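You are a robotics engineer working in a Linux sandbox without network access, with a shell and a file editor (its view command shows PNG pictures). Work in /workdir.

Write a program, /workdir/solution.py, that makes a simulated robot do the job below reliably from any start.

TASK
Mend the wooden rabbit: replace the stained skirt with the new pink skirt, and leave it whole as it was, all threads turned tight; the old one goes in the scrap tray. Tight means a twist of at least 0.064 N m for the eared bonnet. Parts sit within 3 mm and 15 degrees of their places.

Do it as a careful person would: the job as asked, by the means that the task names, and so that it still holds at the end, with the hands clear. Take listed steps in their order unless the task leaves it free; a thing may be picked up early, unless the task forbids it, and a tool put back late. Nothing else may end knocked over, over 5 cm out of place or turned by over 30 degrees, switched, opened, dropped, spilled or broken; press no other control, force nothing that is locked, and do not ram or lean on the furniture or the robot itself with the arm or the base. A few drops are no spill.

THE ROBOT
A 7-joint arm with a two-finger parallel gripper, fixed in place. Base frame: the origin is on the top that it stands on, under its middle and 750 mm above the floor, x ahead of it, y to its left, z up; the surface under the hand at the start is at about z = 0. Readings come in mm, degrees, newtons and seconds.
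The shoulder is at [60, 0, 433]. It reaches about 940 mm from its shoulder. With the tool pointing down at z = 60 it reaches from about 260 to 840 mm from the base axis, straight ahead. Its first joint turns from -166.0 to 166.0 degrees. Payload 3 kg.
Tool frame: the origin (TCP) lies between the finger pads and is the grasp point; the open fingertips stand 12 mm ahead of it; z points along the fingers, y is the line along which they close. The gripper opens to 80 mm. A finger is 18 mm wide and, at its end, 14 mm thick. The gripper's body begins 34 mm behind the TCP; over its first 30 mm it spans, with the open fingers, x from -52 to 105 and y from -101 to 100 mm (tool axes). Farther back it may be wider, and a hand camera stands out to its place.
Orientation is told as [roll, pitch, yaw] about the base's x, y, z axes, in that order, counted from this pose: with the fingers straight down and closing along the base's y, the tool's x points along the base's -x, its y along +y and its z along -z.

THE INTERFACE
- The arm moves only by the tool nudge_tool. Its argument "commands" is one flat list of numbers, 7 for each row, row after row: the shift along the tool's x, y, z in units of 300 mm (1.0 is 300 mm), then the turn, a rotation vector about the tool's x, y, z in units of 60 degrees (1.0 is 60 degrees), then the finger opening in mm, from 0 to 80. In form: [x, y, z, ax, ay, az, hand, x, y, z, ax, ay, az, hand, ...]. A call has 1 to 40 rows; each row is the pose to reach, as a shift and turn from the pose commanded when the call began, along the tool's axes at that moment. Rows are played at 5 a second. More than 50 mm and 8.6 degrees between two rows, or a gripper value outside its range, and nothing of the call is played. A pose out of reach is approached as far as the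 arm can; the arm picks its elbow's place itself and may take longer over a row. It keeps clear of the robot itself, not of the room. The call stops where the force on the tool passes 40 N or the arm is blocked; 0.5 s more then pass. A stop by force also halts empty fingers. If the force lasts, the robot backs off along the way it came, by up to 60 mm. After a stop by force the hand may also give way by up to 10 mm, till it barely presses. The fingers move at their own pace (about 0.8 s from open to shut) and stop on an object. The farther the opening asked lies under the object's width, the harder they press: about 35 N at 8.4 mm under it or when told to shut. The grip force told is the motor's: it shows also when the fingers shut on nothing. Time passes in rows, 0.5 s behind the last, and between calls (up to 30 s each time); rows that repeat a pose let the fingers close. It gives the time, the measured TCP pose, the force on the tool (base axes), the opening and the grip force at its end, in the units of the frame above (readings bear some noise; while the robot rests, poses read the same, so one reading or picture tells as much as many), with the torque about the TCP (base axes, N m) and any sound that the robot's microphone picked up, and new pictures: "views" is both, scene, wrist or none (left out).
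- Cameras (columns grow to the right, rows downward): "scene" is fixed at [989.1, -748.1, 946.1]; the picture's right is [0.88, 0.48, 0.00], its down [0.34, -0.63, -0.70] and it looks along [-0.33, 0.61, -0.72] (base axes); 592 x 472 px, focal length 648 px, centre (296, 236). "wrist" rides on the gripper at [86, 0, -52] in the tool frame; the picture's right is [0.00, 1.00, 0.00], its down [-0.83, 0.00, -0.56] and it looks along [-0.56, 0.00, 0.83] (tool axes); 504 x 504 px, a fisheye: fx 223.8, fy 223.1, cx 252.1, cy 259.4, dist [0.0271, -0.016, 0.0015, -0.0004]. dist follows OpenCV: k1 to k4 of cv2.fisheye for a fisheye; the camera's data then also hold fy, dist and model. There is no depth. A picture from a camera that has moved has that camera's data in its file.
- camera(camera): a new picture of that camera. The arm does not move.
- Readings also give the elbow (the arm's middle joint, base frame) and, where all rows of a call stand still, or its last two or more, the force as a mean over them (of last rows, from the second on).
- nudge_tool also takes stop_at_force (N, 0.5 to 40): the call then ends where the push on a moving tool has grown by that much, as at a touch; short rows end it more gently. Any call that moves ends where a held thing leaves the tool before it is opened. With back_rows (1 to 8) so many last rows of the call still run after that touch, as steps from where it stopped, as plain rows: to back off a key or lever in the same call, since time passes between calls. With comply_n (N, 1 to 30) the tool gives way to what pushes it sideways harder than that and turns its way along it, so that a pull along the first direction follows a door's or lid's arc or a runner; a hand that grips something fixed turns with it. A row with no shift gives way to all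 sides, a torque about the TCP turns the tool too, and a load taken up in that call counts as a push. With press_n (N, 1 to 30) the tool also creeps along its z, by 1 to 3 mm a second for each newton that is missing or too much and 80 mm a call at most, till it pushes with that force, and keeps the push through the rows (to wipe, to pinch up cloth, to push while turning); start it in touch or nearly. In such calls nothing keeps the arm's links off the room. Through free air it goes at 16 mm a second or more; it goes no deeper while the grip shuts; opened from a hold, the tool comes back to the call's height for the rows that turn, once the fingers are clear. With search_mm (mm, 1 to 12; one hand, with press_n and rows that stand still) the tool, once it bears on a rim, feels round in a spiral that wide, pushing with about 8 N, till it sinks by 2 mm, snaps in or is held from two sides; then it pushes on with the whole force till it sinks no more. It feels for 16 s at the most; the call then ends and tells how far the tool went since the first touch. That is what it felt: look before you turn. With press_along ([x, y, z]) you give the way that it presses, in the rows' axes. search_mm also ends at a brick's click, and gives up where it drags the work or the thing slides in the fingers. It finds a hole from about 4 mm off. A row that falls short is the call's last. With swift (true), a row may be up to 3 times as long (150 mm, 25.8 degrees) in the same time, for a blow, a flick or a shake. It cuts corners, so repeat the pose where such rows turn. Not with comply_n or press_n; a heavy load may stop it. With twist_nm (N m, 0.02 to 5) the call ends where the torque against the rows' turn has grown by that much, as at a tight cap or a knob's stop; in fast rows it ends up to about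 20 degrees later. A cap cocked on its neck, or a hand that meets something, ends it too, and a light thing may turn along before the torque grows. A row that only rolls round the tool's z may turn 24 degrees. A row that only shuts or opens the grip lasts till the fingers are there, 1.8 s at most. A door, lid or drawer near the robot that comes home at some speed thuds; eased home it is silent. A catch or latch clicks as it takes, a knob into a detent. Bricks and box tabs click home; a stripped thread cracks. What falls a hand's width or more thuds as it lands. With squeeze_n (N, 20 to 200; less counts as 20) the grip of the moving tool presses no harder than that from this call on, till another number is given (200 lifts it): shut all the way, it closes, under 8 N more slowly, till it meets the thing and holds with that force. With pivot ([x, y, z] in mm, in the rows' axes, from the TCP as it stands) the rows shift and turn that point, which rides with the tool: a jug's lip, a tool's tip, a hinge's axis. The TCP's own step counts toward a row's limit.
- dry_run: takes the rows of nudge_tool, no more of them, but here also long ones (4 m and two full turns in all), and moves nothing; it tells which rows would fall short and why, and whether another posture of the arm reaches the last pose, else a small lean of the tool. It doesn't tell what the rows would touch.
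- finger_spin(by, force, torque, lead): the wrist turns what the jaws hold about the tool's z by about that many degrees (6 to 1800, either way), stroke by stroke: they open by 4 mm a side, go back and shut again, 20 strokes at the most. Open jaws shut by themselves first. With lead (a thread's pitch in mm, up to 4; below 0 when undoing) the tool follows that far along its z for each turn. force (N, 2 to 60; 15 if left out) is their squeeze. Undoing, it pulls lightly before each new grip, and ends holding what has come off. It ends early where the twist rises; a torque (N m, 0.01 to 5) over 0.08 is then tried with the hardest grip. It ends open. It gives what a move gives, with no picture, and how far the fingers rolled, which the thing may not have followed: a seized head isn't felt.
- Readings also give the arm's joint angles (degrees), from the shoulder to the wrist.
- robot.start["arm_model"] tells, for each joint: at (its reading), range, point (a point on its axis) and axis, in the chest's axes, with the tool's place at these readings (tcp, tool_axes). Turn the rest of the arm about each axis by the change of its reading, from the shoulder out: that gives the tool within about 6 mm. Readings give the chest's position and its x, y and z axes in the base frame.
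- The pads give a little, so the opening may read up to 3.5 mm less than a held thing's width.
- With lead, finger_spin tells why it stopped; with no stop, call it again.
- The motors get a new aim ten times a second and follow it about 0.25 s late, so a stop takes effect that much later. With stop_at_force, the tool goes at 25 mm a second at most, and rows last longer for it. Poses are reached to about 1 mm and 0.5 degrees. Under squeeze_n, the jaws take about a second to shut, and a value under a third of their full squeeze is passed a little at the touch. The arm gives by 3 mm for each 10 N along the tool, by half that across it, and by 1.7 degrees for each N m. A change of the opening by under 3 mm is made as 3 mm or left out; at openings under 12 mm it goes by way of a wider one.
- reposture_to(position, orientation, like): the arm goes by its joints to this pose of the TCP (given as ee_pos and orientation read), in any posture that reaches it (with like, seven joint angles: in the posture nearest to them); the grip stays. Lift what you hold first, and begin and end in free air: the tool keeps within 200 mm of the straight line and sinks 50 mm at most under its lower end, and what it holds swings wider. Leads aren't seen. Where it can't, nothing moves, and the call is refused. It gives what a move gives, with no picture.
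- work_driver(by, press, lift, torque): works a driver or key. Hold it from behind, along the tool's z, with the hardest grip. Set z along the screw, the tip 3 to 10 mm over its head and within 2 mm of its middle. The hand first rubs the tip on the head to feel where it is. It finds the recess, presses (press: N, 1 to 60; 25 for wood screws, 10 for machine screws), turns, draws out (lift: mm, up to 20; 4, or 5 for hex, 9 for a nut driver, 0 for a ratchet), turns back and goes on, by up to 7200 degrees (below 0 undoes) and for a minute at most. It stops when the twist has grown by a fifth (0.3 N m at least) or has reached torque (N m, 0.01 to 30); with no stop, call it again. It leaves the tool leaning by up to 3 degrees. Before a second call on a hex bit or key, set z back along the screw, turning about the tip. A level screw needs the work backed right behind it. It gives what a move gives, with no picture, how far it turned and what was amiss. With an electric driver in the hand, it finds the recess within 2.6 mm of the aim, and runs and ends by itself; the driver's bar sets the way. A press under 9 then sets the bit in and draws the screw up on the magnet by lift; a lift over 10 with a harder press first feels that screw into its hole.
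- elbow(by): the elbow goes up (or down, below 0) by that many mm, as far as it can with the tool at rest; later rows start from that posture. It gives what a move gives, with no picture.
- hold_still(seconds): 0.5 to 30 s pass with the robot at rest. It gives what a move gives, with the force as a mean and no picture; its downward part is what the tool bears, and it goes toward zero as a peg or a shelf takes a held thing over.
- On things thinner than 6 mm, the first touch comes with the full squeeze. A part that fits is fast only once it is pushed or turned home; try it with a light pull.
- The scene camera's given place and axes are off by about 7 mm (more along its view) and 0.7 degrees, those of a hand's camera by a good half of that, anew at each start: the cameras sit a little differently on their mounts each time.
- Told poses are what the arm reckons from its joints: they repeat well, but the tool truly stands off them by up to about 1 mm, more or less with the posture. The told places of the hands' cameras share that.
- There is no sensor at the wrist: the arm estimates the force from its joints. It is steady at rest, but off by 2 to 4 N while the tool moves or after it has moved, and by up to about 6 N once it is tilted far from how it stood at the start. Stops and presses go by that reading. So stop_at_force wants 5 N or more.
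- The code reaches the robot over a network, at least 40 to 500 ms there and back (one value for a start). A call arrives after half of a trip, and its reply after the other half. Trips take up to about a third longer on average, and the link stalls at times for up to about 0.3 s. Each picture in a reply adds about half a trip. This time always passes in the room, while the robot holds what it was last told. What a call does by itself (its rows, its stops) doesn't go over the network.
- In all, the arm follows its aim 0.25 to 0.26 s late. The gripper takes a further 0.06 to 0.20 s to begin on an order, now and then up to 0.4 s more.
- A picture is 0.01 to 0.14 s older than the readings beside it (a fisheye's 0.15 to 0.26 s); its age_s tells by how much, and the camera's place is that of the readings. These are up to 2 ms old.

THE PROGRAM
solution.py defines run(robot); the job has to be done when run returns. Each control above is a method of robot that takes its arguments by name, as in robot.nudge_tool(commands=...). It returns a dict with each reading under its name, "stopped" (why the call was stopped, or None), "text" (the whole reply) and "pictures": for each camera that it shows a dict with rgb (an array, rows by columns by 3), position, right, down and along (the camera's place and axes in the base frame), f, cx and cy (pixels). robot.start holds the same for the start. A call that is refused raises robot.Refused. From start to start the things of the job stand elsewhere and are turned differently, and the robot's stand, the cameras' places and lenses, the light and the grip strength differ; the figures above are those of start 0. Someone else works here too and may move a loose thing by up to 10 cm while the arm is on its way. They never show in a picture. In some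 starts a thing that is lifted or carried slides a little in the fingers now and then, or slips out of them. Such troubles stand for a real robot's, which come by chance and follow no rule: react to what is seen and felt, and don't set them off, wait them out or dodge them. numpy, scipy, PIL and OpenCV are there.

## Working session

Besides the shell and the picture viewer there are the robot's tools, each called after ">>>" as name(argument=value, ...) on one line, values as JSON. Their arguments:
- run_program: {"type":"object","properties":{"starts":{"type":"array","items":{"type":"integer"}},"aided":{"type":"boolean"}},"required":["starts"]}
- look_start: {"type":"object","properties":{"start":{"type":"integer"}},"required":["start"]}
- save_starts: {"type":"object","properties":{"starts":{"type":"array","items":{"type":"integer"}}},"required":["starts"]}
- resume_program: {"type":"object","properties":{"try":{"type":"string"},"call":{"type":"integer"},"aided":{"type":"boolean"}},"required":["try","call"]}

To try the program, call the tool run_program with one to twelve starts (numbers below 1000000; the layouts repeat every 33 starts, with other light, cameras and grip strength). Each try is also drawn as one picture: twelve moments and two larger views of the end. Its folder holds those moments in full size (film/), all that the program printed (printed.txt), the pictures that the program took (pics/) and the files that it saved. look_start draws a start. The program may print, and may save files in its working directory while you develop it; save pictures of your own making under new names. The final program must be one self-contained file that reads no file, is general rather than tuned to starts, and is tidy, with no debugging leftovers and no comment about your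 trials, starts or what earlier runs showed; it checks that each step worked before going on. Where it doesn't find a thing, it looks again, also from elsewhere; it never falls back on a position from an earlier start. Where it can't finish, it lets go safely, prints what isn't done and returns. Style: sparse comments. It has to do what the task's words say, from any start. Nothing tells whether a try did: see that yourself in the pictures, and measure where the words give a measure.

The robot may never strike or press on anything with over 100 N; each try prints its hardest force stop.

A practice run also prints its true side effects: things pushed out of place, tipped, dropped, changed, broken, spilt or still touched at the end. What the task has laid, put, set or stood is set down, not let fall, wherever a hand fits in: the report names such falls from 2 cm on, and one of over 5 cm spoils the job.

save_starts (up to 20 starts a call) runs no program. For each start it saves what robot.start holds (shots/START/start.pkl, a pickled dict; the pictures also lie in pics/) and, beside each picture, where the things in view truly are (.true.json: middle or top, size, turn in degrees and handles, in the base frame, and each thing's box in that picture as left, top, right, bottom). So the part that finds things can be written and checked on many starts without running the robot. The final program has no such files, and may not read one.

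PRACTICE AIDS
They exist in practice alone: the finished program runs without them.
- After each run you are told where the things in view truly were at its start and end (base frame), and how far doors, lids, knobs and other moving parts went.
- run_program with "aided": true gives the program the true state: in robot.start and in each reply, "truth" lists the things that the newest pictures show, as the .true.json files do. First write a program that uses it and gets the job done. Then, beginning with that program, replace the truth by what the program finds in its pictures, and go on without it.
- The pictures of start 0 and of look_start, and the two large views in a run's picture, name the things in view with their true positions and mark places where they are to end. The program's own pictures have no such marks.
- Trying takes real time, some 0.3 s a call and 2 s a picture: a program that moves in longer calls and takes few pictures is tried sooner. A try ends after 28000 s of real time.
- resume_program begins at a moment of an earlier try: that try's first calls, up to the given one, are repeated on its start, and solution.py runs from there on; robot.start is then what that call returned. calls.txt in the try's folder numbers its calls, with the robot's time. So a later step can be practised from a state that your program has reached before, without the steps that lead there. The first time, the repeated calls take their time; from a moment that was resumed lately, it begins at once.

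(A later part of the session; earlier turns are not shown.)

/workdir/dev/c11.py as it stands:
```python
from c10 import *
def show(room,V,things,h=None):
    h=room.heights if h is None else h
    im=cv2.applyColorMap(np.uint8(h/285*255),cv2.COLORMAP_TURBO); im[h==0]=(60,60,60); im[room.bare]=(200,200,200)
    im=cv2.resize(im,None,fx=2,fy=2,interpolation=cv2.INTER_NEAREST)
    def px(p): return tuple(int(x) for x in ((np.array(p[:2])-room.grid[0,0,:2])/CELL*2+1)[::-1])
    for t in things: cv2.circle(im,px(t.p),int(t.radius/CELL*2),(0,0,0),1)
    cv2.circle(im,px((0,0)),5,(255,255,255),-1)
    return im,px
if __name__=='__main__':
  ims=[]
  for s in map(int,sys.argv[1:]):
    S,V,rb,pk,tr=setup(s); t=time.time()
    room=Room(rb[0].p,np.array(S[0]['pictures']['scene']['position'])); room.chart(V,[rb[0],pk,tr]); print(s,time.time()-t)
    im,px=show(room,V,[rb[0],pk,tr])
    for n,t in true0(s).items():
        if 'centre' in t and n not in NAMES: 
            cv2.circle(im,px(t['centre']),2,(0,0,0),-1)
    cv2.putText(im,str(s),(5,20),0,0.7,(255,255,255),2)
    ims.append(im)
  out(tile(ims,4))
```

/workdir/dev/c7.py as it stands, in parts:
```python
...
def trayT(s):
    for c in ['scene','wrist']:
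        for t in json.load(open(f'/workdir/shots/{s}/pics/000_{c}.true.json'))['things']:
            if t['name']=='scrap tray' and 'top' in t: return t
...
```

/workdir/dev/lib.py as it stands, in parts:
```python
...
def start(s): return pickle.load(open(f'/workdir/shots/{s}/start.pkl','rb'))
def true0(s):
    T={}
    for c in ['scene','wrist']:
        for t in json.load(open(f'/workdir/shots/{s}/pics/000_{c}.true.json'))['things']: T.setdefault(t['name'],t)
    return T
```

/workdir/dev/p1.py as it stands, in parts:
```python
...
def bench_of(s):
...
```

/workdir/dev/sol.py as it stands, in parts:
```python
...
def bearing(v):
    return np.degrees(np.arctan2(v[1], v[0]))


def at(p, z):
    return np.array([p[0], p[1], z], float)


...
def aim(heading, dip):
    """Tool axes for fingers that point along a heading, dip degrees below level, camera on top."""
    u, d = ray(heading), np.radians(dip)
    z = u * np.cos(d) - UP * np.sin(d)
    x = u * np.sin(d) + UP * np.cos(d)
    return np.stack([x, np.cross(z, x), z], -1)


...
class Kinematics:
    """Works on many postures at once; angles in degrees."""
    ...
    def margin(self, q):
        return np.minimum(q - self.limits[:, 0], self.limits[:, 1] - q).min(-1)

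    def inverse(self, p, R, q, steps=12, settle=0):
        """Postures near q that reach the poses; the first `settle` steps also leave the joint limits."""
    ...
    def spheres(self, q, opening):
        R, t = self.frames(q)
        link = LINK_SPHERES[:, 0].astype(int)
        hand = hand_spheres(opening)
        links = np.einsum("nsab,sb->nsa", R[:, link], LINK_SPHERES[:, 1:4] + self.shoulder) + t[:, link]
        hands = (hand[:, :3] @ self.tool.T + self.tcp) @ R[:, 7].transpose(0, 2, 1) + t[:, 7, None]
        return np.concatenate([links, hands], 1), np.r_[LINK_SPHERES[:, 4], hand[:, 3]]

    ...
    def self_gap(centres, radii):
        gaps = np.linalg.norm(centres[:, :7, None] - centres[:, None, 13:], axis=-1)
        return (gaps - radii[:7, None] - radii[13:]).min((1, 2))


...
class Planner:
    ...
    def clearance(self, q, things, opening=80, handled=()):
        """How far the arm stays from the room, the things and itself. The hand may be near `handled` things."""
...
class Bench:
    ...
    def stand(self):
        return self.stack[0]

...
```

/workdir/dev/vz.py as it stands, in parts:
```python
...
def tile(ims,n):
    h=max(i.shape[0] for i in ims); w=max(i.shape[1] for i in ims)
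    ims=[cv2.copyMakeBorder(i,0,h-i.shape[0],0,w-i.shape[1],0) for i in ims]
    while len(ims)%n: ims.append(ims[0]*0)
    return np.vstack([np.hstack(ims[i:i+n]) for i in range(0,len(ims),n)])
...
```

```bash
cd /workdir && cat src/40_plan.py src/50_ways.py src/60_bench.py
```

```text
# ---------------------------------------------------------------- choosing postures

@dataclass
class Way:
    """Poses for the hand to follow from free air, with the arm's postures along them."""
    choice: object
    cost: float
    p: np.ndarray
    R: np.ndarray
    q: np.ndarray = None


def tightness(gap):
    return 8 * np.exp(-np.maximum(gap, 0) / 10)


def between(values, count=3):
    """The values along axis 1 with further ones in between."""
    steps = np.arange((values.shape[1] - 1) * count + 1) / count
    return np.einsum("ij,nj...->ni...", np.maximum(1 - np.abs(steps[:, None] - np.arange(values.shape[1])), 0), values)


class Planner:
    def __init__(self, arm, room):
        self.arm, self.kin, self.room = arm, arm.kin, room

    def clearance(self, q, things, opening=80, handled=()):
        """How far the arm stays from the room, the things and itself. The hand may be near `handled` things."""
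        centres, radii = self.kin.spheres(q, opening)
        links, hand = slice(4, len(LINK_SPHERES)), slice(len(LINK_SPHERES), None)
        arm = self.room.gaps(centres[:, links], radii[links], [*things, *handled])
        return np.min([np.minimum(arm, centres[:, links, 2] - radii[links]).min(1) - 5,
                       self.room.gaps(centres[:, hand], radii[hand], things).min(1),
                       self.kin.self_gap(centres, radii) - 8], 0)

    def rank(self, ways, things, opening=80, handled=(), load=0, limit=50):
        """Gives the ways postures and sorts them by room and reach; drops those that can't be gone."""
        if not ways:
            return []
        costs, p, R = (np.array([getattr(way, key) for way in ways], float) for key in ("cost", "p", "R"))
        hand = np.vstack([hand_spheres(opening), (0, 0, 0, load)])
        wrists = np.linalg.norm(p - 215 * R[..., 2] - self.kin.shoulder, axis=-1)
        strain = np.exp((wrists.max(1) - 690) / 30) + np.exp((280 - wrists.min(1)) / 50)
        picks = np.argsort(costs + strain)[:25 * limit]
        gaps = self.room.gaps(between(p[picks, :, None] + hand[:, :3] @ R[picks].swapaxes(-1, -2)), hand[:, 3], things)
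        gaps = gaps.min((1, 2))
        order = np.argsort((costs + strain)[picks] + tightness(gaps) + 1e6 * (gaps <= 2))[:min(limit, (gaps > 2).sum())]
        if not len(order):
            return []
        count, mid, picks = p.shape[1], p.shape[1] // 2, picks[order]
        seeds = np.concatenate([self.kin.seeds(p[picks, mid]), np.tile(self.arm.q, (len(picks), 1, 1))], 1)
        picks, gaps = np.repeat(picks, seeds.shape[1]), np.repeat(gaps[order], seeds.shape[1])
        q = np.zeros((len(picks), count, 7))
        q[:, mid], good = self.kin.inverse(p[picks, mid], R[picks, mid], seeds.reshape(-1, 7), settle=22)
        for i in [*range(mid + 1, count), *range(mid - 1, -1, -1), None]:
            picks, gaps, q = picks[good], gaps[good], q[good]
            if not len(picks):
                return []
            if i is not None:
                q[:, i], good = self.kin.inverse(p[picks, i], R[picks, i], q[:, i - np.sign(i - mid)], steps=7)
        gaps = np.minimum(gaps, self.clearance(q.reshape(-1, 7), things, opening, handled).reshape(-1, count).min(1))
        margins = self.kin.margin(q).min(1)
        costs = (costs[picks] + tightness(gaps) + 8 * np.exp(-margins / 7) + np.abs(q[:, 0] - self.arm.q).max(1) / 200
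                 + np.abs(np.diff(q[..., :6], axis=1)).max(-1, initial=0).sum(1) / 150)
        return [replace(ways[picks[i]], cost=costs[i], p=p[picks[i]], R=R[picks[i]], q=q[i])
                for i in np.argsort(costs) if gaps[i] > 2 and margins[i] > 3]

    def sweep(self, way):
        """Spheres (x, y, z, radius) that the arm fills near the table on this way."""
        centres, radii = self.kin.spheres(between(way.q[None])[0], 76)
        spheres = np.dstack([centres, np.broadcast_to(radii, centres.shape[:2])]).reshape(-1, 4)
        return spheres[spheres[:, 2] - spheres[:, 3] < 110]

    def route(self, goal, things, load=0):
        """Postures that lead clear of everything to the goal, or None. A load reaches that far round the TCP."""
        begin = self.arm.q

        def room_at(q):
            tcp = self.kin.forward(q)[0]
            return np.min([self.clearance(q, things), self.room.gaps(tcp, load, things), tcp[:, 2] - 70], 0), tcp

        def room_on(a, b):
            gaps, tcp = room_at(np.linspace(a, b, 20, axis=-2).reshape(-1, 7))
            gaps, tcp = gaps.reshape(-1, 20), tcp.reshape(-1, 20, 3)
            sag = tcp[:, [0, -1], 2].min(1) - tcp[..., 2].min(1)
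            swing = np.linalg.norm(tcp - np.linspace(tcp[:, 0], tcp[:, -1], 20, axis=1), axis=-1).max(1)
            return np.min([gaps[:, 1:-1].min(1), 65 - sag, 200 - swing], 0)

        wanted = min(20, room_at(np.array([begin, goal]))[0].min() - 1)
        if room_on(begin, goal)[0] >= wanted:
            return [goal]
        spread = np.linspace(8, 45, 400)[:, None] * np.random.default_rng(0).normal(size=(400, 7))
        vias = np.clip((begin + goal) / 2 + spread, self.kin.limits[:, 0] + 8, self.kin.limits[:, 1] - 8)
        vias = vias[room_at(vias)[0] > 35]
        vias = vias[np.minimum(room_on(begin, vias), room_on(vias, goal)) >= wanted] if len(vias) else vias
        if not len(vias):
            return None
        return [vias[(np.linalg.norm(vias - begin, axis=1) + np.linalg.norm(vias - goal, axis=1)).argmin()], goal]


# ---------------------------------------------------------------- grips and ways

ROD, HOVER = 171, 150
SEATS = {"stained skirt": 22, "pink skirt": 22, "bodice": 72, "collar": 110, "head": 120, "bonnet": 161}
WIDTHS = {"stained skirt": 54.7, "pink skirt": 54.7, "bodice": 49.5, "collar": 43, "head": 44, "bonnet": 6}
OPENINGS = {"stained skirt": 76, "pink skirt": 76, "bodice": 72, "collar": 66, "head": 70, "bonnet": 50}
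ANY_SIDE = range(0, 360, 15)


@dataclass(eq=False)
class Grip:
    """The tool's place and axes in a part's own axes."""
    p: np.ndarray
    R: np.ndarray
    cost: float = 0

    def tool(self, foot, facing):
        spin = turn(facing * UP)
        return foot + spin @ self.p, spin @ self.R


def grips(sides, heights, square_on=0):
    """Grips from headings (counted from the part's front), with the TCP's height for each dip."""
    return [Grip(height * UP, aim(side, dip), square_on * (wrap(side, 180) / 20) ** 2)
            for side in sides for dip, height in heights.items()]


GRIPS = {"stained skirt": grips(ANY_SIDE, {20: 21}), "pink skirt": grips(ANY_SIDE, {33: 21}),
         "bodice": grips(np.add.outer((0, 180), (-20, -10, 0, 10, 20)).ravel(), {40: 28}, 2),
         "collar": grips(ANY_SIDE, {45: 15.5}),
         "head": grips(np.add.outer((0, 180), (-30, -15, 0, 15, 30)).ravel(), dict.fromkeys((45, 60, 75, 90), 21.5), 0.7),
         "bonnet": grips((90, 270), {90: 39})}
STEEP_GRIPS = grips(ANY_SIDE, {45: 22, 60: 22, 75: 22, 90: 20})
TRAY_GRIPS = [Grip(10 * ray(side) + 35 * UP, aim(side, dip)) for side in ANY_SIDE for dip in (45, 55)]


def ahead(R):
    return np.cross(UP, R[:, 1])


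def make_way(choice, cost, poses):
    return Way(choice, cost, *(np.array(column) for column in zip(*poses)))


def table_way(grip, foot, facing, cost=0, slide=0):
    """Straight down to a part's place; with `slide`, down behind it and then level."""
    p, R = grip.tool(foot, facing)
    back = p - slide * ahead(R)
    poses = [(at(back, HOVER), R), (back + (4 if slide else 55) * UP, R), (p, R)]
    return make_way((grip, foot, facing), cost + grip.cost + bool(slide), poses)


def rod_way(name, grip, stand, facing, cost=0, sense=1):
    """From a lookout behind the rod, over it, and down to the part's seat."""
    p, R = grip.tool(at(stand.p, SEATS[name]), facing)
    top = at(p, 262 if name == "bonnet" else 215)
    poses = [(top - (70 if R[2, 2] > -0.9 else 40) * ahead(R), R), (top, R)]
    if name == "bonnet":
        poses += [(p, turn(sense * angle * UP) @ R) for angle in (0, 100, 200)]
    elif name == "pink skirt":
        # Steeply held, the camera would meet the rod: the hand swivels flat about the pads on the way down.
        flat = turn(R[:, 1] * (np.degrees(np.arcsin(-R[2, 2])) - 20))
        pads = at(p, 12.5 + SEATS[name])
        low = pads + flat @ (p - pads)
        poses += [(at(p, 135), R), (at(low, 95), flat @ R), (low, flat @ R)]
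    else:
        poses += [((top + p) / 2, R), (p, R)]
    return make_way((grip, facing), cost + grip.cost, poses)


# ---------------------------------------------------------------- where things are, and where they can go

UPRIGHT = np.array([8, 8, 0.5, 0, 0, 10])


class Bench:
    """The rabbit as it stands (`stack`), the things on the table (`loose`) and the part in the hand."""

    def __init__(self, arm, room):
        self.arm, self.room, self.planner = arm, room, Planner(arm, room)
        self.stack, self.loose, self.held, self.grip = [], [], None, None

    @property
    def stand(self):
        return self.stack[0]

    @property
    def things(self):
        return self.stack + self.loose

    def named(self, name):
        return next(thing for thing in [*self.things, self.held] if thing.name == name)

    def rod_ways(self, name, loose=None, sense=1):
        ways = [rod_way(name, grip, self.stand, self.stand.facing, sense=sense) for grip in GRIPS[name]]
        return self.planner.rank(ways, self.loose if loose is None else loose, OPENINGS[name], self.stack)

    def table_ways(self, part, costs):
        """Ways to a part on the table, for the grips in `costs`."""
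        ways = [table_way(grip, part.p, part.facing, cost, slide) for grip, cost in costs.items() for slide in (0, 45)]
        others = [thing for thing in self.things if thing is not part]
        return self.planner.rank(ways, others, OPENINGS[part.name], load=part.radius - 4)

    def tray_ways(self):
        tray = self.named("tray")
        ways = [table_way(grip, tray.p, tray.facing) for grip in TRAY_GRIPS]
        return self.planner.rank(ways, [t for t in self.things if t.name != "stained skirt"], 64)

    def parking_ways(self, part, grip, reserved, booked=()):
        """Ways to bare places where the part is out of the reserved ways and clear of the booked places."""
        room = self.room
        others = [thing for thing in self.things if thing is not part]
        space = (cv2.distanceTransform(np.uint8(room.bare), cv2.DIST_L2, 5) * CELL)[::3, ::3] - part.radius
        places = room.grid[::3, ::3][space > 12]
        beside = np.min([thing.footprint(places) for thing in [*others, *booked]], 0) - part.radius
        spheres = np.vstack([self.planner.sweep(way) for way in reserved] + [[(0, 0, 999, 0)]])
        level = np.maximum(np.linalg.norm(places[:, None, :2] - spheres[:, :2], axis=-1) - part.radius, 0)
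        gap = (np.hypot(level, np.maximum(spheres[:, 2] - part.height, 0)) - spheres[:, 3]).min(1)
        costs = (tightness(gap) + tightness(beside) / 2 + 2 * np.exp(-space[space > 12] / 25)
                 + np.linalg.norm(places - self.stand.p, axis=1) / 200)
        picks = np.argsort(costs + 1e6 * ((gap < 4) | (beside < 8)))[:min(200, ((gap >= 4) & (beside >= 8)).sum())]
        ways = [table_way(grip, places[i], facing, costs[i]) for i in picks for facing in range(i % 2 * 15, 360, 30)]
        return self.planner.rank(ways, others, OPENINGS[part.name], load=part.radius, limit=80)

    def reserve(self, current):
        """The ways that later steps need, and places booked for the parts that come off after the current one."""
        names = [part.name for part in self.stack[1:] if part is not current]
        rods = {name: self.rod_ways(name)[:1] for name in [*names, current.name]}
        ways = [way for best in rods.values() for way in best]
        if "stained skirt" in names:
            pink = self.named("pink skirt")
            ways += self.tray_ways()[:1]
            if pink is not current:
                ways += self.table_ways(pink, dict.fromkeys(GRIPS[pink.name], 0))[:1]
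        booked = []
        for name in names:
            if "skirt" not in name and rods[name] and current.name != "pink skirt":
                for way in self.parking_ways(self.named(name), rods[name][0].choice[0], ways, booked)[:1]:
                    ways.append(way)
                    booked.append(Thing(name, way.choice[1]))
        return ways, booked
```

```bash
cd /workdir && cat dev/collect4.py dev/lib.py dev/dv.py dev/p1.py dev/c7.py
```

```text
import pickle,time
def survey(arm, planner, centre, first, p0, R0):
    options=[]
    for side in range(0,360,30):
        for reach,height in ((110,430),(240,410),(120,620),(300,600)):
            for spin,dip in ((0,90),(0,105),(180,55),(180,40),(90,60),(270,60)):
                R=aim(side+spin,dip); lens=at(centre,height)+reach*ray(side)
                options.append((lens,0,[lens-R@CAMERA],[R]))
    t=time.process_time()
    ways=planner.ways(options,[],limit=300)
    probes=(square(420,60).reshape(-1,1,3)+at(centre,0)+np.outer((40,150,260),UP)).reshape(-1,3)
    need=np.exp(-(np.linalg.norm(probes[:,:2]-centre[:2]*(1-100/np.linalg.norm(centre)),axis=1)/330)**2); need/=need.sum()
    sight=np.array([first.sample(first.open,(probes[None]-w.p[0])@w.R[0]@R0.T+p0)[1][0]*unit(w.choice-probes)[:,2]**2 for w in ways])
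    print(len(ways),'ways',time.process_time()-t)
    taken=[]
    for high in (1,1,1,1,0,0,0):
        def worth(i):
            way=ways[i]
            new=min([np.linalg.norm(way.choice-w.choice)/200+np.linalg.norm(rotvec(way.R[0]@w.R[0].T))/90 for w in taken],default=0)
            return 6*(sight[i]@need)/need.sum()+new-np.abs(way.q[0]-arm.q).max()/150-np.linalg.norm(way.q[0]-arm.q)/400-6*np.exp(-arm.kin.margin(way.q[0])/7)-9*((way.choice[2]>500)!=high)
        for i in sorted(range(len(ways)),key=worth,reverse=True)[:15]:
            way=ways[i]
            route=planner.route(way.q[0],[])
            if route is None: print('no route'); continue
            try:
                for q in route: arm.reposture(q)
            except arm.robot.Refused as e: print('refused',e); continue
            need*=1-0.6*sight[i]
            taken.append(way); yield arm.look(); break
    print([np.round(w.choice-at(centre,0)).astype(int).tolist() for w in taken])
def run(robot):
    arm=Arm(robot)
    pic=robot.start['pictures']['scene']
    rb=[Thing(n,(0,0,z)) for n,z in [('stand',0),('stained skirt',22),('bodice',72),('collar',110),('head',120),('bonnet',161)]]
    search([View(pic,colour_cast(pic))],rb,(0,0),950)
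    room=Room(rb[0].p,np.array(pic['position'])); planner=Planner(arm,room)
    shots=[dict(p=arm.tcp,R=arm.tool,q=arm.q,width=arm.width,pictures=robot.start['pictures'])]
    for v in survey(arm,planner,rb[0].p,View(robot.start['pictures']['wrist'],arm.cast),arm.tcp,arm.tool):
        shots.append(dict(p=arm.tcp,R=arm.tool,q=arm.q,width=arm.width,pictures={'wrist':v.picture}))
    pickle.dump(shots,open('shots.pkl','wb'))
import glob,pickle,json,time,sys
_src=''.join(open(f).read() for f in sorted(glob.glob('/workdir/src/*.py')))
open('/workdir/dev/sol.py','w').write(_src)
sys.path.insert(0,'/workdir/dev')
from sol import *
import sol
def start(s): return pickle.load(open(f'/workdir/shots/{s}/start.pkl','rb'))
def true0(s):
    T={}
    for c in ['scene','wrist']:
        for t in json.load(open(f'/workdir/shots/{s}/pics/000_{c}.true.json'))['things']: T.setdefault(t['name'],t)
    return T
import sys; sys.path.insert(0,'/workdir/dev')
from lib import *
from vz import load,out,tile
np.set_printoptions(precision=2,suppress=True,linewidth=170)
NAMES={'rabbit stand':'stand','pink skirt':'pink skirt','stained skirt':'stained skirt','blue bodice':'bodice','ruff collar':'collar','wooden rabbit head':'head','eared bonnet':'bonnet'}
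def tthings(truth):
    T={}
    for t in truth:
        n=NAMES.get(t['name'])
        if n:
            f=t['yaw']-90; off={'bodice':4.0,'head':3.7}.get(n,0)
            T[n]=Thing(n,at(np.array(t['centre'])-off*ray(f),t['foot_top_z'][0]),f); T[n].tilt=t['tilt']
    return T
def rabbit(p,f):
    return [Thing(n,at(p,z),f) for n,z in [('stand',0),('stained skirt',22),('bodice',72),('collar',110),('head',120),('bonnet',161)]]
def overlay(view,things,others=(),px=500,pad=8,edges=False):
    sk=Sketch(view,things,others,size=260); pl,n,o=sk.outline()
    c=view.project(np.vstack([t.cage() for t in things])); lo=c.min(0)-pad; hi=c.max(0)+pad
    lo=np.maximum(lo,0);hi=np.minimum(hi,view.rgb.shape[1::-1]); hi=np.maximum(hi,lo+5)
    k=px/(hi-lo).max()
    im=cv2.warpAffine(np.ascontiguousarray(view.picture['rgb'][:,:,::-1]),np.array([[k,0,-k*lo[0]],[0,k,-k*lo[1]]]),tuple(((hi-lo)*k).astype(int)),flags=cv2.INTER_CUBIC)
    for u in (view.project(pl)-lo)*k:
        x,y=np.round(u).astype(int)
        if 0<=x<im.shape[1] and 0<=y<im.shape[0]: im[y,x]=(0,255,255) if (x+y)%4<2 else (0,0,255)
    return im
def mview(s,mount=np.zeros(6),cast=None): return View(s['pictures']['wrist'],colour_cast(s['pictures']['wrist']) if cast is None else cast,mount,s['width'])
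from c11 import *
import os
class FakeRobot:
    def __init__(s,st): s.start=st
def room_of(s):
    f=f'/workdir/dev/room{s}.pkl'
    if not os.path.exists(f):
        S,V,rb,pk,tr=setup(s); room=Room(rb[0].p,np.array(S[0]['pictures']['scene']['position'])); room.chart(V,[rb[0],pk,tr])
        pickle.dump((room.grid,room.heights,room.bare,tr.p,tr.facing),open(f,'wb'))
    return pickle.load(open(f,'rb'))
def bench_of(s):
    st=start(s); T=true0(s); tt=trayT(s)
    rb=rabbit(T['rabbit stand']['centre'],T['rabbit stand']['yaw']-90); pk=Thing('pink skirt',at(T['pink skirt']['centre'],0)); tr=Thing('tray',at(tt['top'],0),tt['yaw'])
    room=Room(rb[0].p,np.array(st['pictures']['scene']['position']))
    src=s if s in RUNS else (30 if s in (7,13,16,18) else 0)
    g,h,b,tp,tf=room_of(src)
    if src==s: tp,tf=tr.p,tr.facing
    else: tf=trayT(src)['yaw']
    X=(room.grid-tr.p)@turn((tr.facing-tf)*UP)+tp
    m=np.float32((X[...,:2]-g[0,0,:2])/5)[...,::-1].copy()
    H=cv2.remap(np.float32(h),m,None,cv2.INTER_NEAREST,borderValue=285); B=cv2.remap(np.uint8(b),m,None,cv2.INTER_NEAREST)>0
    slab=(np.abs(room.grid-SLAB[0])<SLAB[1]+15)[...,:2].all(-1); H[slab]=0
    room.bare=B&~slab; room.set_heights(H)
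    b=Bench(Arm(FakeRobot(st)),room); b.stack=rb; b.loose=[pk,tr]
    return b
def d(ws): 
    if not ws: return '   ----    '
    w=ws[0]; R=w.R[-1] if len(w.R)==3 else w.R[0]
    return '%4.1f(%4.0f,%2.0f)'%(w.cost,bearing(ahead(R)),np.degrees(np.arcsin(np.clip(-R[2,2],-1,1))))
if __name__=='__main__':
  for s in (map(int,sys.argv[1:]) if sys.argv[1:] else range(33)):
    b=bench_of(s); t=time.time(); pk=b.named('pink skirt')
    line='%2d '%s+' '.join(n[:4]+d(b.rod_ways(n)) for n in ('bonnet','head','collar','bodice','stained skirt','pink skirt'))
    line+=' tray'+d(b.tray_ways())+' pick'+d(b.table_ways(pk,dict.fromkeys(GRIPS[pk.name],0)))+' steep'+d(b.table_ways(pk,dict.fromkeys(STEEP_GRIPS,0)))
    print(line,'%.1fs'%(time.time()-t),flush=True)
from dv import *
RUNS={int(r.split('start')[1]):r.split('/')[-1] for r in glob.glob('/workdir/runs/018_start*')}
def trayT(s):
    for c in ['scene','wrist']:
        for t in json.load(open(f'/workdir/shots/{s}/pics/000_{c}.true.json'))['things']:
            if t['name']=='scrap tray' and 'top' in t: return t
if __name__=='__main__':
  for s in sorted(RUNS):
    S=load(RUNS[s]); T=true0(s); t0=time.time()
    cast=colour_cast(S[0]['pictures']['wrist']); mount=np.zeros(6)
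    V=[mview(x,mount,cast) for x in S]
    rb=rabbit((0,0),0); c0=np.array(T['rabbit stand']['centre'])*(1,1,0)
    a=search(V,rb,c0+(20,-10,0),120)
    pk=Thing('pink skirt',(0,0,0)); b=search(V,[pk],c0,450,rb)
    tr=Thing('tray',(0,0,0)); c=search(V,[tr],c0,450,rb+[pk])
    tt=trayT(s)
    def rep(): return 'rab %s %4.0f pink %s tray %s %4.0f'%(np.round(rb[0].p[:2]-c0[:2],1),wrap(rb[0].facing-T['rabbit stand']['yaw']+90),np.round(pk.p[:2]-T['pink skirt']['centre'][:2],1),np.round(tr.p[:2]-tt['top'][:2],1) if tt else '?',wrap(tr.facing-tt['yaw'],180) if tt else 0)
    print(s,'%.2f %.2f %.2f'%(a,b,c),rep(),'%.1fs'%(time.time()-t0))
    sh=fit(V,[rb,[pk],[tr]],[8,8,0,0,0,10],mount=mount,windows=(8,5,4,3,2,2))
    print('   ',sh,rep(),mount,'%.1fs'%(time.time()-t0))
```

View /workdir/start0/pics/000_scene.png

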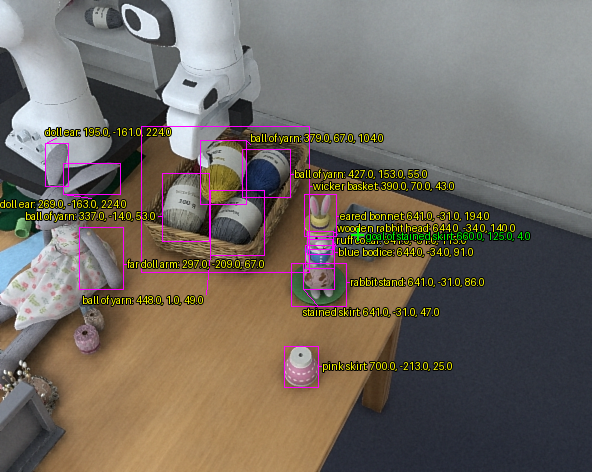

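```bash
cd /workdir && cat dev/base0.py dev/e10.py; cat runs/012_start0/printed.txt | head -120
```

```text
import numpy as np, pickle, time
from scipy.spatial.transform import Rotation as Rot
DOWN=np.diag([-1.,1,-1])
def unit(v): v=np.asarray(v,float); return v/np.linalg.norm(v)
def rv(v): return Rot.from_rotvec(v).as_matrix()
def rot_of(o): return Rot.from_euler('xyz',o,degrees=True).as_matrix()@DOWN
def euler_of(R): return Rot.from_matrix(R@DOWN).as_euler('xyz',degrees=True)
def aim(heading,dip):
    h,d=np.radians([heading,dip])
    u=np.array([np.cos(h),np.sin(h),0]); w=np.array([0,0,1.])
    z=u*np.cos(d)-w*np.sin(d); x=u*np.sin(d)+w*np.cos(d)
    return np.column_stack([x,np.cross(z,x),z])
class Kin:
    def __init__(s,start):
        m=start['arm_model']; C=np.array(start['chest axes']).T; o=np.array(start['chest position'])
        s.at=np.array(m['at']); s.lim=np.array(m['range'])
        s.P=np.array(m['point'])@C.T+o; A=np.array(m['axis'])@C.T; s.A=A/np.linalg.norm(A,axis=1)[:,None]
        s.p=C@m['tcp']+o; s.R=C@np.array(m['tool_axes']).T
    def fk(s,q):
        R=np.eye(3); t=np.zeros(3); P=[];A=[]
        for i in range(7):
            P.append(R@s.P[i]+t); A.append(R@s.A[i])
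            Q=rv(s.A[i]*np.radians(q[i]-s.at[i])); t=t+R@(s.P[i]-Q@s.P[i]); R=R@Q
        return R@s.p+t,R@s.R,np.array(P),np.array(A)
    def ik(s,p,R,q,n=100):
        q=np.array(q,float); mid=s.lim.mean(1); half=(s.lim[:,1]-s.lim[:,0])/2
        for k in range(n):
            pp,RR,P,A=s.fk(q)
            e=np.r_[(p-pp)/300,Rot.from_matrix(R@RR.T).as_rotvec()]
            J=np.vstack([np.cross(A,pp-P).T/300,A.T])
            Ji=J.T@np.linalg.inv(J@J.T+1e-3*np.eye(6))
            g=-((q-mid)/half)**3*0.3*(k<n-15)
            d=Ji@e+(np.eye(7)-Ji@J)@g
            d*=min(1,0.3/max(abs(d).max(),1e-9))
            q=np.clip(q+np.degrees(d),s.lim[:,0],s.lim[:,1])
        return q,np.linalg.norm(e)*300,(half-abs(q-mid)).min()
class Arm:
    def __init__(s,robot):
        s.r=robot; s.shots=[]; s.take(robot.start); s.grip=min(80,s.last['width']+0.1) if s.last['finger_force']<1 else 0
        s.cp,s.cR=s.p.copy(),s.R.copy()
    def take(s,r,tag=None):
        s.last=r; s.p=np.array(r['ee_pos'],float); s.R=rot_of(r['orientation']); s.q=np.array(r['joint angles'])
        if r.get('pictures'):
            s.shots.append(dict(p=s.p,R=s.R,q=s.q,width=r['width'],pictures=r['pictures'],truth=r.get('truth')))
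        return r
    def rows(s,poses,**kw):
        rows=[list(s.cR.T@(p-s.cp)/300)+list(Rot.from_matrix(s.cR.T@R).as_rotvec(degrees=True)/60)+[s.grip] for p,R in poses]
        r=s.take(s.r.nudge_tool(commands=[float(v) for r in rows for v in r],**kw))
        if r['stopped'] or 'out of reach' in r['text'] or 'press_n' in kw or 'comply_n' in kw: s.cp,s.cR=s.p.copy(),s.R.copy()
        else: s.cp,s.cR=poses[-1]
        return r
    def move(s,p=None,R=None,grip=None,step=40,turn=7,hold=1,**kw):
        p=s.cp if p is None else np.array(p,float); R=s.cR if R is None else R
        if grip is not None: s.grip=grip
        d=p-s.cp; w=Rot.from_matrix(s.cR.T@R).as_rotvec()
        n=int(max(1,np.ceil(np.linalg.norm(d)/step),np.ceil(np.degrees(np.linalg.norm(w))/turn)))
        if n+hold>40:
            k2={k:v for k,v in kw.items() if k!='views'}
            r=s.move(s.cp+d/2,s.cR@rv(w/2),step=step,turn=turn,hold=0,**k2)
            if r['stopped']: return r
            return s.move(p,R,None,step,turn,hold,**kw)
        return s.rows([(s.cp+d*min(1,i/n),s.cR@rv(w*min(1,i/n))) for i in range(1,n+1+hold)],**kw)
    def spin(s,deg,dz=0,rate=8,**kw):
        n=int(np.ceil(abs(deg)/rate))
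        return s.rows([(s.cp+[0,0,dz*i/n],rv([0,0,np.radians(deg)*i/n])@s.cR) for i in range(1,n+1)],**kw)
    def look(s,c='wrist'):
        r=s.r.camera(camera=c)
        s.shots.append(dict(p=s.p,R=s.R,q=s.q,width=s.last['width'],pictures=r['pictures'],truth=r.get('truth')))
        return r
    def posture(s,p,R,like=None):
        kw={} if like is None else dict(like=[float(v) for v in like])
        r=s.take(s.r.reposture_to(position=[float(v) for v in p],orientation=[float(v) for v in euler_of(R)],**kw))
        s.cp,s.cR=np.array(p,float),R
        return r
    def save(s,n='shots.pkl'): pickle.dump(s.shots,open(n,'wb'))
def truth(r,name):
    T=r['truth']
    if isinstance(T,dict): T=T.get('things',T)
    for t in T:
        if t['name']==name: return t
def top(yaw): return rv([0,0,np.radians(yaw)])@DOWN
def brief(a,tag,*names):
    r=a.last; s='%s t%.1f p%s yaw%.1f F%s T%s w%.1f ff%.0f j7 %.0f stop=%s'%(tag,r['time'],r['ee_pos'],r['orientation'][2],r['force'],r['ft_torque'],r['width'],r['finger_force'],a.q[6],(r['stopped'] or '')[:45])
    known={'stopped','text','time','ee_pos','orientation','force','ft_torque','width','finger_force','joint angles','elbow',"joints allow a turn about the tool's z of",'chest position','chest axes','truth','pictures'}
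    ex={k:v for k,v in r.items() if k not in known and not k.startswith(('stopped','mean f'))}
    if ex: s+=' '+str(ex)
    for n in names:
        t=[t for t in r.get('truth',[]) if n in t['name']]
        if t: t=t[0]; s+=' | %s %s y%d t%d'%(n,[int(v) for v in t['centre']],t['yaw'],t['tilt'])
    print(s)
def run(robot):
    a=Arm(robot); a.cp=np.array([641,-31,249.]); a.cR=top(39)
    c=np.array([640.3,-31.5,0])
    def b(tag):
        t=truth(a.last,'eared bonnet'); s=truth(a.last,'rabbit stand')
        print(tag,'p%s yaw%.0f F%s Tz%.2f w%.1f'%(a.last['ee_pos'],a.last['orientation'][2],a.last['force'],a.last['ft_torque'][2],a.last['width']),'bon',t['centre'],t['foot_top_z'][0],t['yaw'],t['tilt'],'st',s['centre'][:2],s['yaw'],s['tilt'],(a.last['stopped'] or '')[:40],a.last.get('sound',''),[l for l in a.last['text'].split('\n') if 'sound' in l or 'heard' in l])
    a.spin(70); a.move(c+[0,0,214]); b('over')
    a.move(c+[0,0,196],step=1,stop_at_force=5); b('on')
    for k in range(9):
        for j in range(3):
            a.spin(-60,-0.21); b('spun')
            if abs(truth(a.last,'rabbit stand')['yaw']-39)>8: break
        a.move(grip=50,hold=3); b('open')
        if abs(truth(a.last,'rabbit stand')['yaw']-39)>8: break
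        a.spin(180,0,rate=20); a.move(grip=0,hold=5)
    a.move(a.cp+[0,0,80]); a.move([600,-300,280]);a.move([600,-300,280],top(-30))
    K=Kin(robot.start); R=aim(60,34); p=np.array([600,-280,240.])
    q,e,m=K.ik(p,R,[-40,57,22,109,81,53,20]); a.posture(p,R,q)
    for d in (20,30,34,45,60):
        a.move([600,-280,60],aim(60,d)); a.move([600,-280,5],step=1.5,stop_at_force=5); print('table touch dip',d,a.last['ee_pos'],a.last['orientation'],a.last['force'])
        a.move([600,-280,60])
over p[640.1, -31.7, 214.4] yaw109 F[-0.5, -0.4, 1.0] Tz0.05 w6.1 bon [640.0, -32.0, 207.0] 174.0 109.0 0 st [640.0, -32.0] 39.0 0   []
on p[640.5, -31.7, 204.6] yaw109 F[-0.5, -1.0, 0.9] Tz0.12 w6.1 bon [640.0, -32.0, 197.0] 164.0 109.0 0 st [640.0, -32.0] 39.0 0 stopped in row 11: the force on the tool  []
spun p[639.6, -31.6, 204.2] yaw49 F[-0.2, -0.7, 2.7] Tz-0.03 w6.1 bon [640.0, -32.0, 197.0] 164.0 49.0 0 st [640.0, -32.0] 39.0 0   []
spun p[639.4, -31.1, 204.1] yaw-11 F[-0.7, -0.8, 1.4] Tz0.08 w6.1 bon [640.0, -32.0, 197.0] 163.0 -11.0 0 st [640.0, -32.0] 39.0 0   []
spun p[639.9, -30.8, 204.0] yaw-71 F[0.1, 0.4, 0.7] Tz0.06 w6.1 bon [640.0, -32.0, 197.0] 163.0 -71.0 0 st [640.0, -32.0] 39.0 0   []
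open p[640.3, -31.5, 204.2] yaw-71 F[-0.1, -0.4, 1.0] Tz-0.09 w50.3 bon [640.0, -32.0, 197.0] 163.0 -71.0 0 st [640.0, -32.0] 39.0 0   []
spun p[640.0, -31.4, 203.6] yaw49 F[-0.2, -1.1, 1.1] Tz-0.08 w6.1 bon [640.0, -32.0, 196.0] 163.0 -131.0 0 st [640.0, -32.0] 39.0 0   []
spun p[639.8, -31.2, 203.4] yaw-11 F[0.3, -0.5, 0.4] Tz0.01 w6.1 bon [640.0, -32.0, 196.0] 163.0 169.0 0 st [640.0, -32.0] 39.0 0   []
spun p[640.0, -30.9, 203.2] yaw-71 F[-0.6, -0.9, 1.4] Tz0.01 w6.1 bon [640.0, -32.0, 196.0] 163.0 109.0 0 st [640.0, -32.0] 39.0 0   []
open p[640.0, -31.0, 203.2] yaw-71 F[-0.5, -1.2, 1.4] Tz0.02 w50.3 bon [640.0, -32.0, 196.0] 163.0 109.0 0 st [640.0, -32.0] 39.0 0   []
spun p[640.2, -31.3, 202.9] yaw49 F[-1.1, -0.8, 0.6] Tz-0.10 w6.1 bon [640.0, -32.0, 196.0] 163.0 49.0 0 st [640.0, -32.0] 39.0 0   []
spun p[640.3, -31.4, 202.8] yaw-11 F[-0.8, -1.1, 1.0] Tz0.14 w6.1 bon [640.0, -32.0, 196.0] 162.0 -11.0 0 st [640.0, -32.0] 39.0 0   []
spun p[640.2, -31.5, 202.6] yaw-71 F[-1.6, -1.4, 0.9] Tz-0.08 w6.1 bon [640.0, -32.0, 196.0] 162.0 -71.0 0 st [640.0, -32.0] 39.0 0   []
open p[640.2, -31.5, 202.6] yaw-71 F[-1.4, -1.3, 1.0] Tz-0.05 w50.0 bon [640.0, -32.0, 196.0] 162.0 -71.0 0 st [640.0, -32.0] 39.0 0   []
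spun p[640.2, -31.4, 202.8] yaw49 F[-1.1, -1.0, 1.1] Tz0.11 w6.1 bon [640.0, -32.0, 195.0] 162.0 -131.0 0 st [640.0, -32.0] 39.0 0   []
spun p[640.1, -31.4, 202.6] yaw-11 F[-0.8, -1.7, 1.4] Tz0.02 w6.1 bon [640.0, -32.0, 195.0] 162.0 169.0 0 st [640.0, -32.0] 39.0 0   []
spun p[640.1, -31.4, 202.5] yaw-71 F[-0.8, -0.1, 1.1] Tz0.16 w6.1 bon [640.0, -32.0, 195.0] 162.0 109.0 0 st [640.0, -32.0] 39.0 0   []
open p[640.1, -31.4, 202.4] yaw-71 F[-0.4, -0.3, 1.1] Tz0.16 w50.7 bon [640.0, -32.0, 195.0] 162.0 109.0 0 st [640.0, -32.0] 39.0 0   []
spun p[640.3, -31.2, 202.3] yaw49 F[0.1, -0.6, 0.8] Tz-0.02 w6.1 bon [640.0, -32.0, 195.0] 162.0 49.0 0 st [640.0, -32.0] 39.0 0   []
spun p[640.3, -31.3, 202.2] yaw-11 F[-0.1, -1.1, 1.5] Tz0.04 w6.1 bon [640.0, -32.0, 195.0] 161.0 -11.0 0 st [640.0, -32.0] 39.0 0   []
spun p[640.3, -31.3, 202.0] yaw-71 F[0.0, -1.1, 1.4] Tz0.11 w6.1 bon [640.0, -32.0, 195.0] 161.0 -71.0 0 st [640.0, -32.0] 39.0 0   []
open p[640.3, -31.3, 202.0] yaw-71 F[0.3, -1.2, 1.3] Tz0.09 w50.0 bon [640.0, -32.0, 195.0] 161.0 -71.0 0 st [640.0, -32.0] 39.0 0   []
spun p[640.1, -31.4, 201.6] yaw49 F[-0.8, -0.9, 1.8] Tz0.16 w5.8 bon [640.0, -32.0, 194.0] 161.0 -131.0 0 st [640.0, -32.0] 39.0 0   []
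spun p[640.0, -31.2, 201.4] yaw-11 F[-0.2, -1.3, 1.3] Tz0.13 w5.8 bon [640.0, -32.0, 194.0] 161.0 169.0 0 st [640.0, -32.0] 39.0 0   []
spun p[640.1, -31.0, 201.2] yaw-71 F[-0.7, -0.9, 1.3] Tz0.14 w5.8 bon [640.0, -32.0, 194.0] 161.0 109.0 0 st [640.0, -32.0] 39.0 0   []
open p[640.1, -31.0, 201.2] yaw-71 F[-0.5, -1.1, 1.3] Tz0.10 w49.6 bon [640.0, -32.0, 194.0] 161.0 109.0 0 st [640.0, -32.0] 39.0 0   []
spun p[640.0, -31.1, 200.7] yaw49 F[-0.6, 0.0, 1.0] Tz0.27 w6.1 bon [640.0, -31.0, 194.0] 161.0 50.0 0 st [640.0, -31.0] -20.0 0   []
open p[640.0, -31.2, 200.6] yaw49 F[0.3, -0.7, 0.7] Tz0.13 w50.0 bon [640.0, -31.0, 194.0] 161.0 50.0 0 st [640.0, -31.0] -20.0 0   []
table touch dip 20 [599.7, -280.1, 33.4] [-0.1, 70.0, -120.2] [0.8, -3.7, 1.4]
table touch dip 30 [600.3, -280.7, 22.9] [0.0, 60.1, -119.7] [0.8, -2.4, 2.2]
table touch dip 34 [600.4, -279.6, 18.3] [0.4, 56.0, -120.0] [0.2, -2.1, 2.4]
table touch dip 45 [600.2, -279.6, 15.1] [-0.4, 45.1, -120.2] [0.3, -1.4, 1.6]
table touch dip 60 [600.2, -280.3, 15.2] [0.3, 29.8, -120.0] [-0.7, -2.0, 2.6]
```

```bash
cd /workdir/dev && cat > p2.py <<'E'
from p1 import *
for s in map(int,sys.argv[1:]):
    b=bench_of(s); K=b.arm.kin; c=b.stand.p
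    print(s,'stand',c,np.hypot(*c[:2]),'facing',b.stand.facing,'shoulder',K.shoulder)
    rng=np.random.default_rng(0)
    for z in (200,262):
      for yaw in range(-180,180,30):
        p=at(c,z); R=aim(yaw,90)
        q0=rng.uniform(K.limits[:,0],K.limits[:,1],(300,7))
        q,good=K.inverse(np.tile(p,(300,1)),np.tile(R,(300,1,1)),q0,settle=30,steps=25)
        q=q[good]; m=K.margin(q); cl=b.planner.clearance(q,b.loose,50,b.stack); sg=K.self_gap(*K.spheres(q,50))
        sc=np.minimum(m*2,cl); i=sc.argmax()
        print('  z',z,'yaw',yaw,len(q),'best margin %.0f clear %.0f self %.0f'%(m[i],cl[i],sg[i]),np.round(q[i]), 'max m %.0f'%m.max())
E
python p2.py 8 30
```

```text
8 stand [332. -31.   0.] 333.44414824674914 facing -106.0 shoulder [ 59.8    0.08 433.1 ]
  z 200 yaw -180 130 best margin 7 clear 53 self 91 [ -59.   17.   62.  150.  143.  -26. -144.] max m 7
  z 200 yaw -150 134 best margin 6 clear 53 self 109 [ -62.   19.   66.  151.  139.  -27. -169.] max m 6
  z 200 yaw -120 133 best margin 7 clear 53 self 107 [  45.   17.  -62.  150. -144.  -26.   71.] max m 7
  z 200 yaw -90 125 best margin 7 clear 53 self 95 [  45.   17.  -61.  150. -144.  -26.   42.] max m 7
  z 200 yaw -60 124 best margin 8 clear 53 self 118 [-52.  15.  53. 149. 150. -25.  88.] max m 8
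  z 200 yaw -30 109 best margin 8 clear 53 self 115 [-54.  16.  57. 150. 148. -25.  61.] max m 8
  z 200 yaw 0 99 best margin 8 clear 53 self 114 [-56.  16.  59. 150. 146. -25.  33.] max m 8
  z 200 yaw 30 170 best margin 8 clear 53 self 115 [-54.  16.  57. 150. 148. -25.   1.] max m 8
  z 200 yaw 60 154 best margin 8 clear 53 self 107 [  32.   13.  -45.  148. -156.  -24.  -94.] max m 8
  z 200 yaw 90 98 best margin 7 clear 53 self 95 [  44.   16.  -60.  150. -145.  -26. -137.] max m 7
  z 200 yaw 120 126 best margin 8 clear 53 self 111 [ 127.  -15. -125.  149.  149.  -25.  -90.] max m 8
  z 200 yaw 150 126 best margin 9 clear 53 self 101 [  35.   14.  -48.  149. -154.  -24. -187.] max m 9
  z 262 yaw -180 109 best margin 3 clear 29 self 51 [-67. -93.  81. 171.  82.  94. -58.] max m 3
  z 262 yaw -150 101 best margin 3 clear 43 self 51 [113.  89. -99. 171.  81.  91. -87.] max m 3
  z 262 yaw -120 99 best margin 2 clear 35 self 47 [ 118.   69. -106.  172.   71.   71. -113.] max m 3
  z 262 yaw -90 107 best margin 2 clear 37 self 48 [ 118.   70. -105.  172.   72.   72. -143.] max m 3
  z 262 yaw -60 77 best margin 2 clear 33 self 47 [ 119.   66. -107.  172.   70.   69. -172.] max m 3
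  z 262 yaw -30 74 best margin 1 clear 25 self 45 [ 124.   55. -113.  173.   63.   58. -198.] max m 3
  z 262 yaw 0 58 best margin 0 clear -6 self 2 [  37.  -47.  -61.  174.  -56.   51. -150.] max m 3
  z 262 yaw 30 143 best margin 3 clear 39 self 48 [ 117.   73. -104.  171.   74.   75.   96.] max m 3
  z 262 yaw 60 116 best margin 3 clear 41 self 49 [ 117.   75. -103.  171.   75.   77.   65.] max m 3
  z 262 yaw 90 41 best margin 3 clear 41 self 49 [ 116.   76. -103.  171.   75.   78.   35.] max m 3
  z 262 yaw 120 69 best margin 2 clear 36 self 47 [-62. -69.  75. 172.  72.  71.   7.] max m 2
  z 262 yaw 150 84 best margin 3 clear 40 self 48 [ 117.   74. -104.  171.   74.   76.  -24.] max m 3
30 stand [298. -76.   0.] 307.5386154615384 facing -100.0 shoulder [ 60.1   -0.12 432.9 ]
  z 200 yaw -180 17 best margin 9 clear 53 self 73 [ -77.   15.   70.  155.  143.  -24. -154.] max m 9
  z 200 yaw -150 26 best margin 8 clear 53 self 77 [  45.   18.  -75.  156. -137.  -25.   81.] max m 8
  z 200 yaw -120 23 best margin 9 clear 53 self 75 [  40.   14.  -68.  155. -145.  -24.   60.] max m 9
  z 200 yaw -90 30 best margin 9 clear 53 self 80 [ 108.  -13. -117.  154.  149.  -23.  110.] max m 9
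  z 200 yaw -60 27 best margin 10 clear 53 self 90 [-67.  12.  57. 153. 154. -22.  74.] max m 10
  z 200 yaw -30 28 best margin 10 clear 53 self 88 [-70.  12.  61. 154. 151. -23.  47.] max m 10
  z 200 yaw 0 28 best margin 10 clear 53 self 88 [-70.  12.  61. 154. 151. -23.  17.] max m 10
  z 200 yaw 30 27 best margin 10 clear 53 self 87 [  35.   12.  -61.  154. -151.  -23.  -83.] max m 10
  z 200 yaw 60 26 best margin 10 clear 53 self 77 [-71.  13.  62. 154. 151. -23. -42.] max m 10
  z 200 yaw 90 36 best margin 10 clear 53 self 80 [-147.  -12.  121.  154. -153.  -23. -141.] max m 10
  z 200 yaw 120 24 best margin 10 clear 53 self 87 [  36.   13.  -63.  154. -150.  -23. -174.] max m 10
  z 200 yaw 150 24 best margin 9 clear 53 self 69 [ -75.   14.   68.  155.  145.  -24. -126.] max m 9Traceback (most recent call last):
  File "/workdir/dev/p2.py", line 12, in <module>
    sc=np.minimum(m*2,cl); i=sc.argmax()
                             ~~~~~~~~~^^
ValueError: attempt to get argmax of an empty sequence
```

```bash
cd /workdir/dev && cat > p3.py <<'E'
from p1 import *
rows=[]
for s in range(33):
    T=true0(s); c=np.array(T['rabbit stand']['centre']); st=start(s); K=Kinematics(st)
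    rows.append((np.hypot(*(c-K.shoulder)[:2]),s,c[:2],T['rabbit stand']['yaw']-90,bearing(c-K.shoulder),T['pink skirt']['centre'][:2],trayT(s)['top'][:2]))
for r in sorted(rows,key=lambda r:r[0]): print('r %.0f s %d'%r[:2],r[2],'facing %.0f bearing %.0f'%r[3:5],'pink',r[5],'tray',r[6])
K=Kinematics(start(0)); rng=np.random.default_rng(0)
for z in (200,212,230,262):
    line='z %d '%z
    for r in range(190,330,15):
        p=at(K.shoulder+[r,0,0],z); R=aim(0,90); N=500
        q0=rng.uniform(K.limits[:,0],K.limits[:,1],(N,7))
        q,good=K.inverse(np.tile(p,(N,1)),np.tile(R,(N,1,1)),q0,settle=30,steps=25)
        q=q[good]; sg=K.self_gap(*K.spheres(q,50)); q=q[sg>5]
        m=np.minimum(q-K.limits[:,0],K.limits[:,1]-q)[:,:6].min(1)
        f=np.abs(q[:,4])>110
        line+=' | %d: %s/%s'%(r,'%.0f'%m[f].max() if f.any() else '-','%.0f'%m[~f].max() if (~f).any() else '-')
    print(line)
E
python p3.py
```

```text
r 250 s 30 [298. -76.] facing -100 bearing -18 pink [271.0, 37.0] tray [525.0, -10.0]
r 267 s 11 [  28. -265.] facing -158 bearing -97 pink [-50.0, -462.0] tray [-10.0, -575.0]
r 274 s 8 [332. -31.] facing -106 bearing -7 pink [261.0, 160.0] tray [575.0, -10.0]
r 281 s 15 [269. 188.] facing -38 bearing 42 pink [146.0, 225.0] tray [343.0, 329.0]
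r 282 s 10 [342.  -2.] facing -126 bearing -0 pink [172.0, 69.0] tray [525.0, -10.0]
r 342 s 18 [401.  31.] facing -76 bearing 5 pink [284.0, 27.0] tray [575.0, -10.0]
r 345 s 13 [405.  10.] facing -129 bearing 2 pink [216.0, -70.0] tray [575.0, -10.0]
r 355 s 7 [408. -72.] facing -82 bearing -12 pink [395.0, 54.0] tray [575.0, -10.0]
r 376 s 16 [434.  36.] facing -81 bearing 5 pink [305.0, 18.0] tray [575.0, -10.0]
r 558 s 4 [617. -38.] facing -22 bearing -4 pink [721.0, -221.0] tray [660.0, 125.0]
r 568 s 6 [627. -32.] facing -8 bearing -3 pink [664.0, -219.0] tray [660.0, 125.0]
r 575 s 20 [635. -21.] facing 20 bearing -2 pink [607.0, -201.0] tray [660.0, 125.0]
r 576 s 3 [633. -61.] facing 16 bearing -6 pink [608.0, -181.0] tray [660.0, 125.0]
r 582 s 0 [641. -31.] facing -51 bearing -3 pink [700.0, -213.0] tray [660.0, 125.0]
r 583 s 23 [642. -32.] facing -25 bearing -3 pink [479.0, -175.0] tray [660.0, 125.0]
r 590 s 28 [649. -26.] facing -2 bearing -3 pink [492.0, -177.0] tray [660.0, 125.0]
r 600 s 17 [657. -56.] facing -61 bearing -5 pink [570.0, -184.0] tray [660.0, 125.0]
r 600 s 21 [ 647. -124.] facing 51 bearing -12 pink [583.0, -266.0] tray [660.0, 125.0]
r 608 s 29 [667. -26.] facing 17 bearing -2 pink [690.0, -155.0] tray [660.0, 125.0]
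r 608 s 26 [ 659. -102.] facing 7 bearing -10 pink [630.0, -285.0] tray [660.0, 125.0]
r 612 s 19 [672. -12.] facing 8 bearing -1 pink [653.0, -221.0] tray [660.0, 125.0]
r 620 s 27 [ 668. -120.] facing 38 bearing -11 pink [536.0, -194.0] tray [660.0, 125.0]
r 622 s 9 [679. -62.] facing 59 bearing -6 pink [682.0, -215.0] tray [660.0, 125.0]
r 628 s 2 [ 666. -167.] facing -20 bearing -15 pink [732.0, -22.0] tray [660.0, 125.0]
r 633 s 22 [ 666. -183.] facing 6 bearing -17 pink [734.0, -20.0] tray [660.0, 125.0]
r 636 s 24 [695. -29.] facing -27 bearing -3 pink [647.0, -194.0] tray [660.0, 125.0]
r 638 s 5 [697. -44.] facing 2 bearing -4 pink [585.0, -176.0] tray [660.0, 125.0]
r 651 s 32 [709. -57.] facing 22 bearing -5 pink [603.0, -171.0] tray [660.0, 125.0]
r 656 s 12 [716. -28.] facing -5 bearing -2 pink [596.0, -4.0] tray [660.0, 125.0]
r 662 s 1 [719. -58.] facing -1 bearing -5 pink [619.0, -234.0] tray [660.0, 125.0]
r 664 s 25 [ 715. -108.] facing -21 bearing -9 pink [539.0, -170.0] tray [660.0, 125.0]
r 666 s 14 [ 701. -180.] facing -19 bearing -16 pink [654.0, -34.0] tray [660.0, 125.0]
r 683 s 31 [ 731. -128.] facing -30 bearing -11 pink [707.0, -4.0] tray [660.0, 125.0]
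z 200  | 190: 8/- | 205: 12/- | 220: 12/- | 235: 11/- | 250: 10/- | 265: 8/- | 280: 8/- | 295: 7/2 | 310: 4/6 | 325: 3/12
z 212  | 190: 9/- | 205: 10/- | 220: 10/- | 235: 9/- | 250: 8/- | 265: 7/- | 280: 6/0 | 295: 6/3 | 310: 4/7 | 325: 3/12
z 230  | 190: 8/- | 205: 7/- | 220: 6/- | 235: 5/- | 250: 4/- | 265: 5/- | 280: 4/0 | 295: 2/3 | 310: 1/7 | 325: 0/12
z 262  | 190: 1/- | 205: 0/- | 220: 1/- | 235: 1/- | 250: -/- | 265: 0/- | 280: -/1 | 295: -/5 | 310: -/9 | 325: -/11
```

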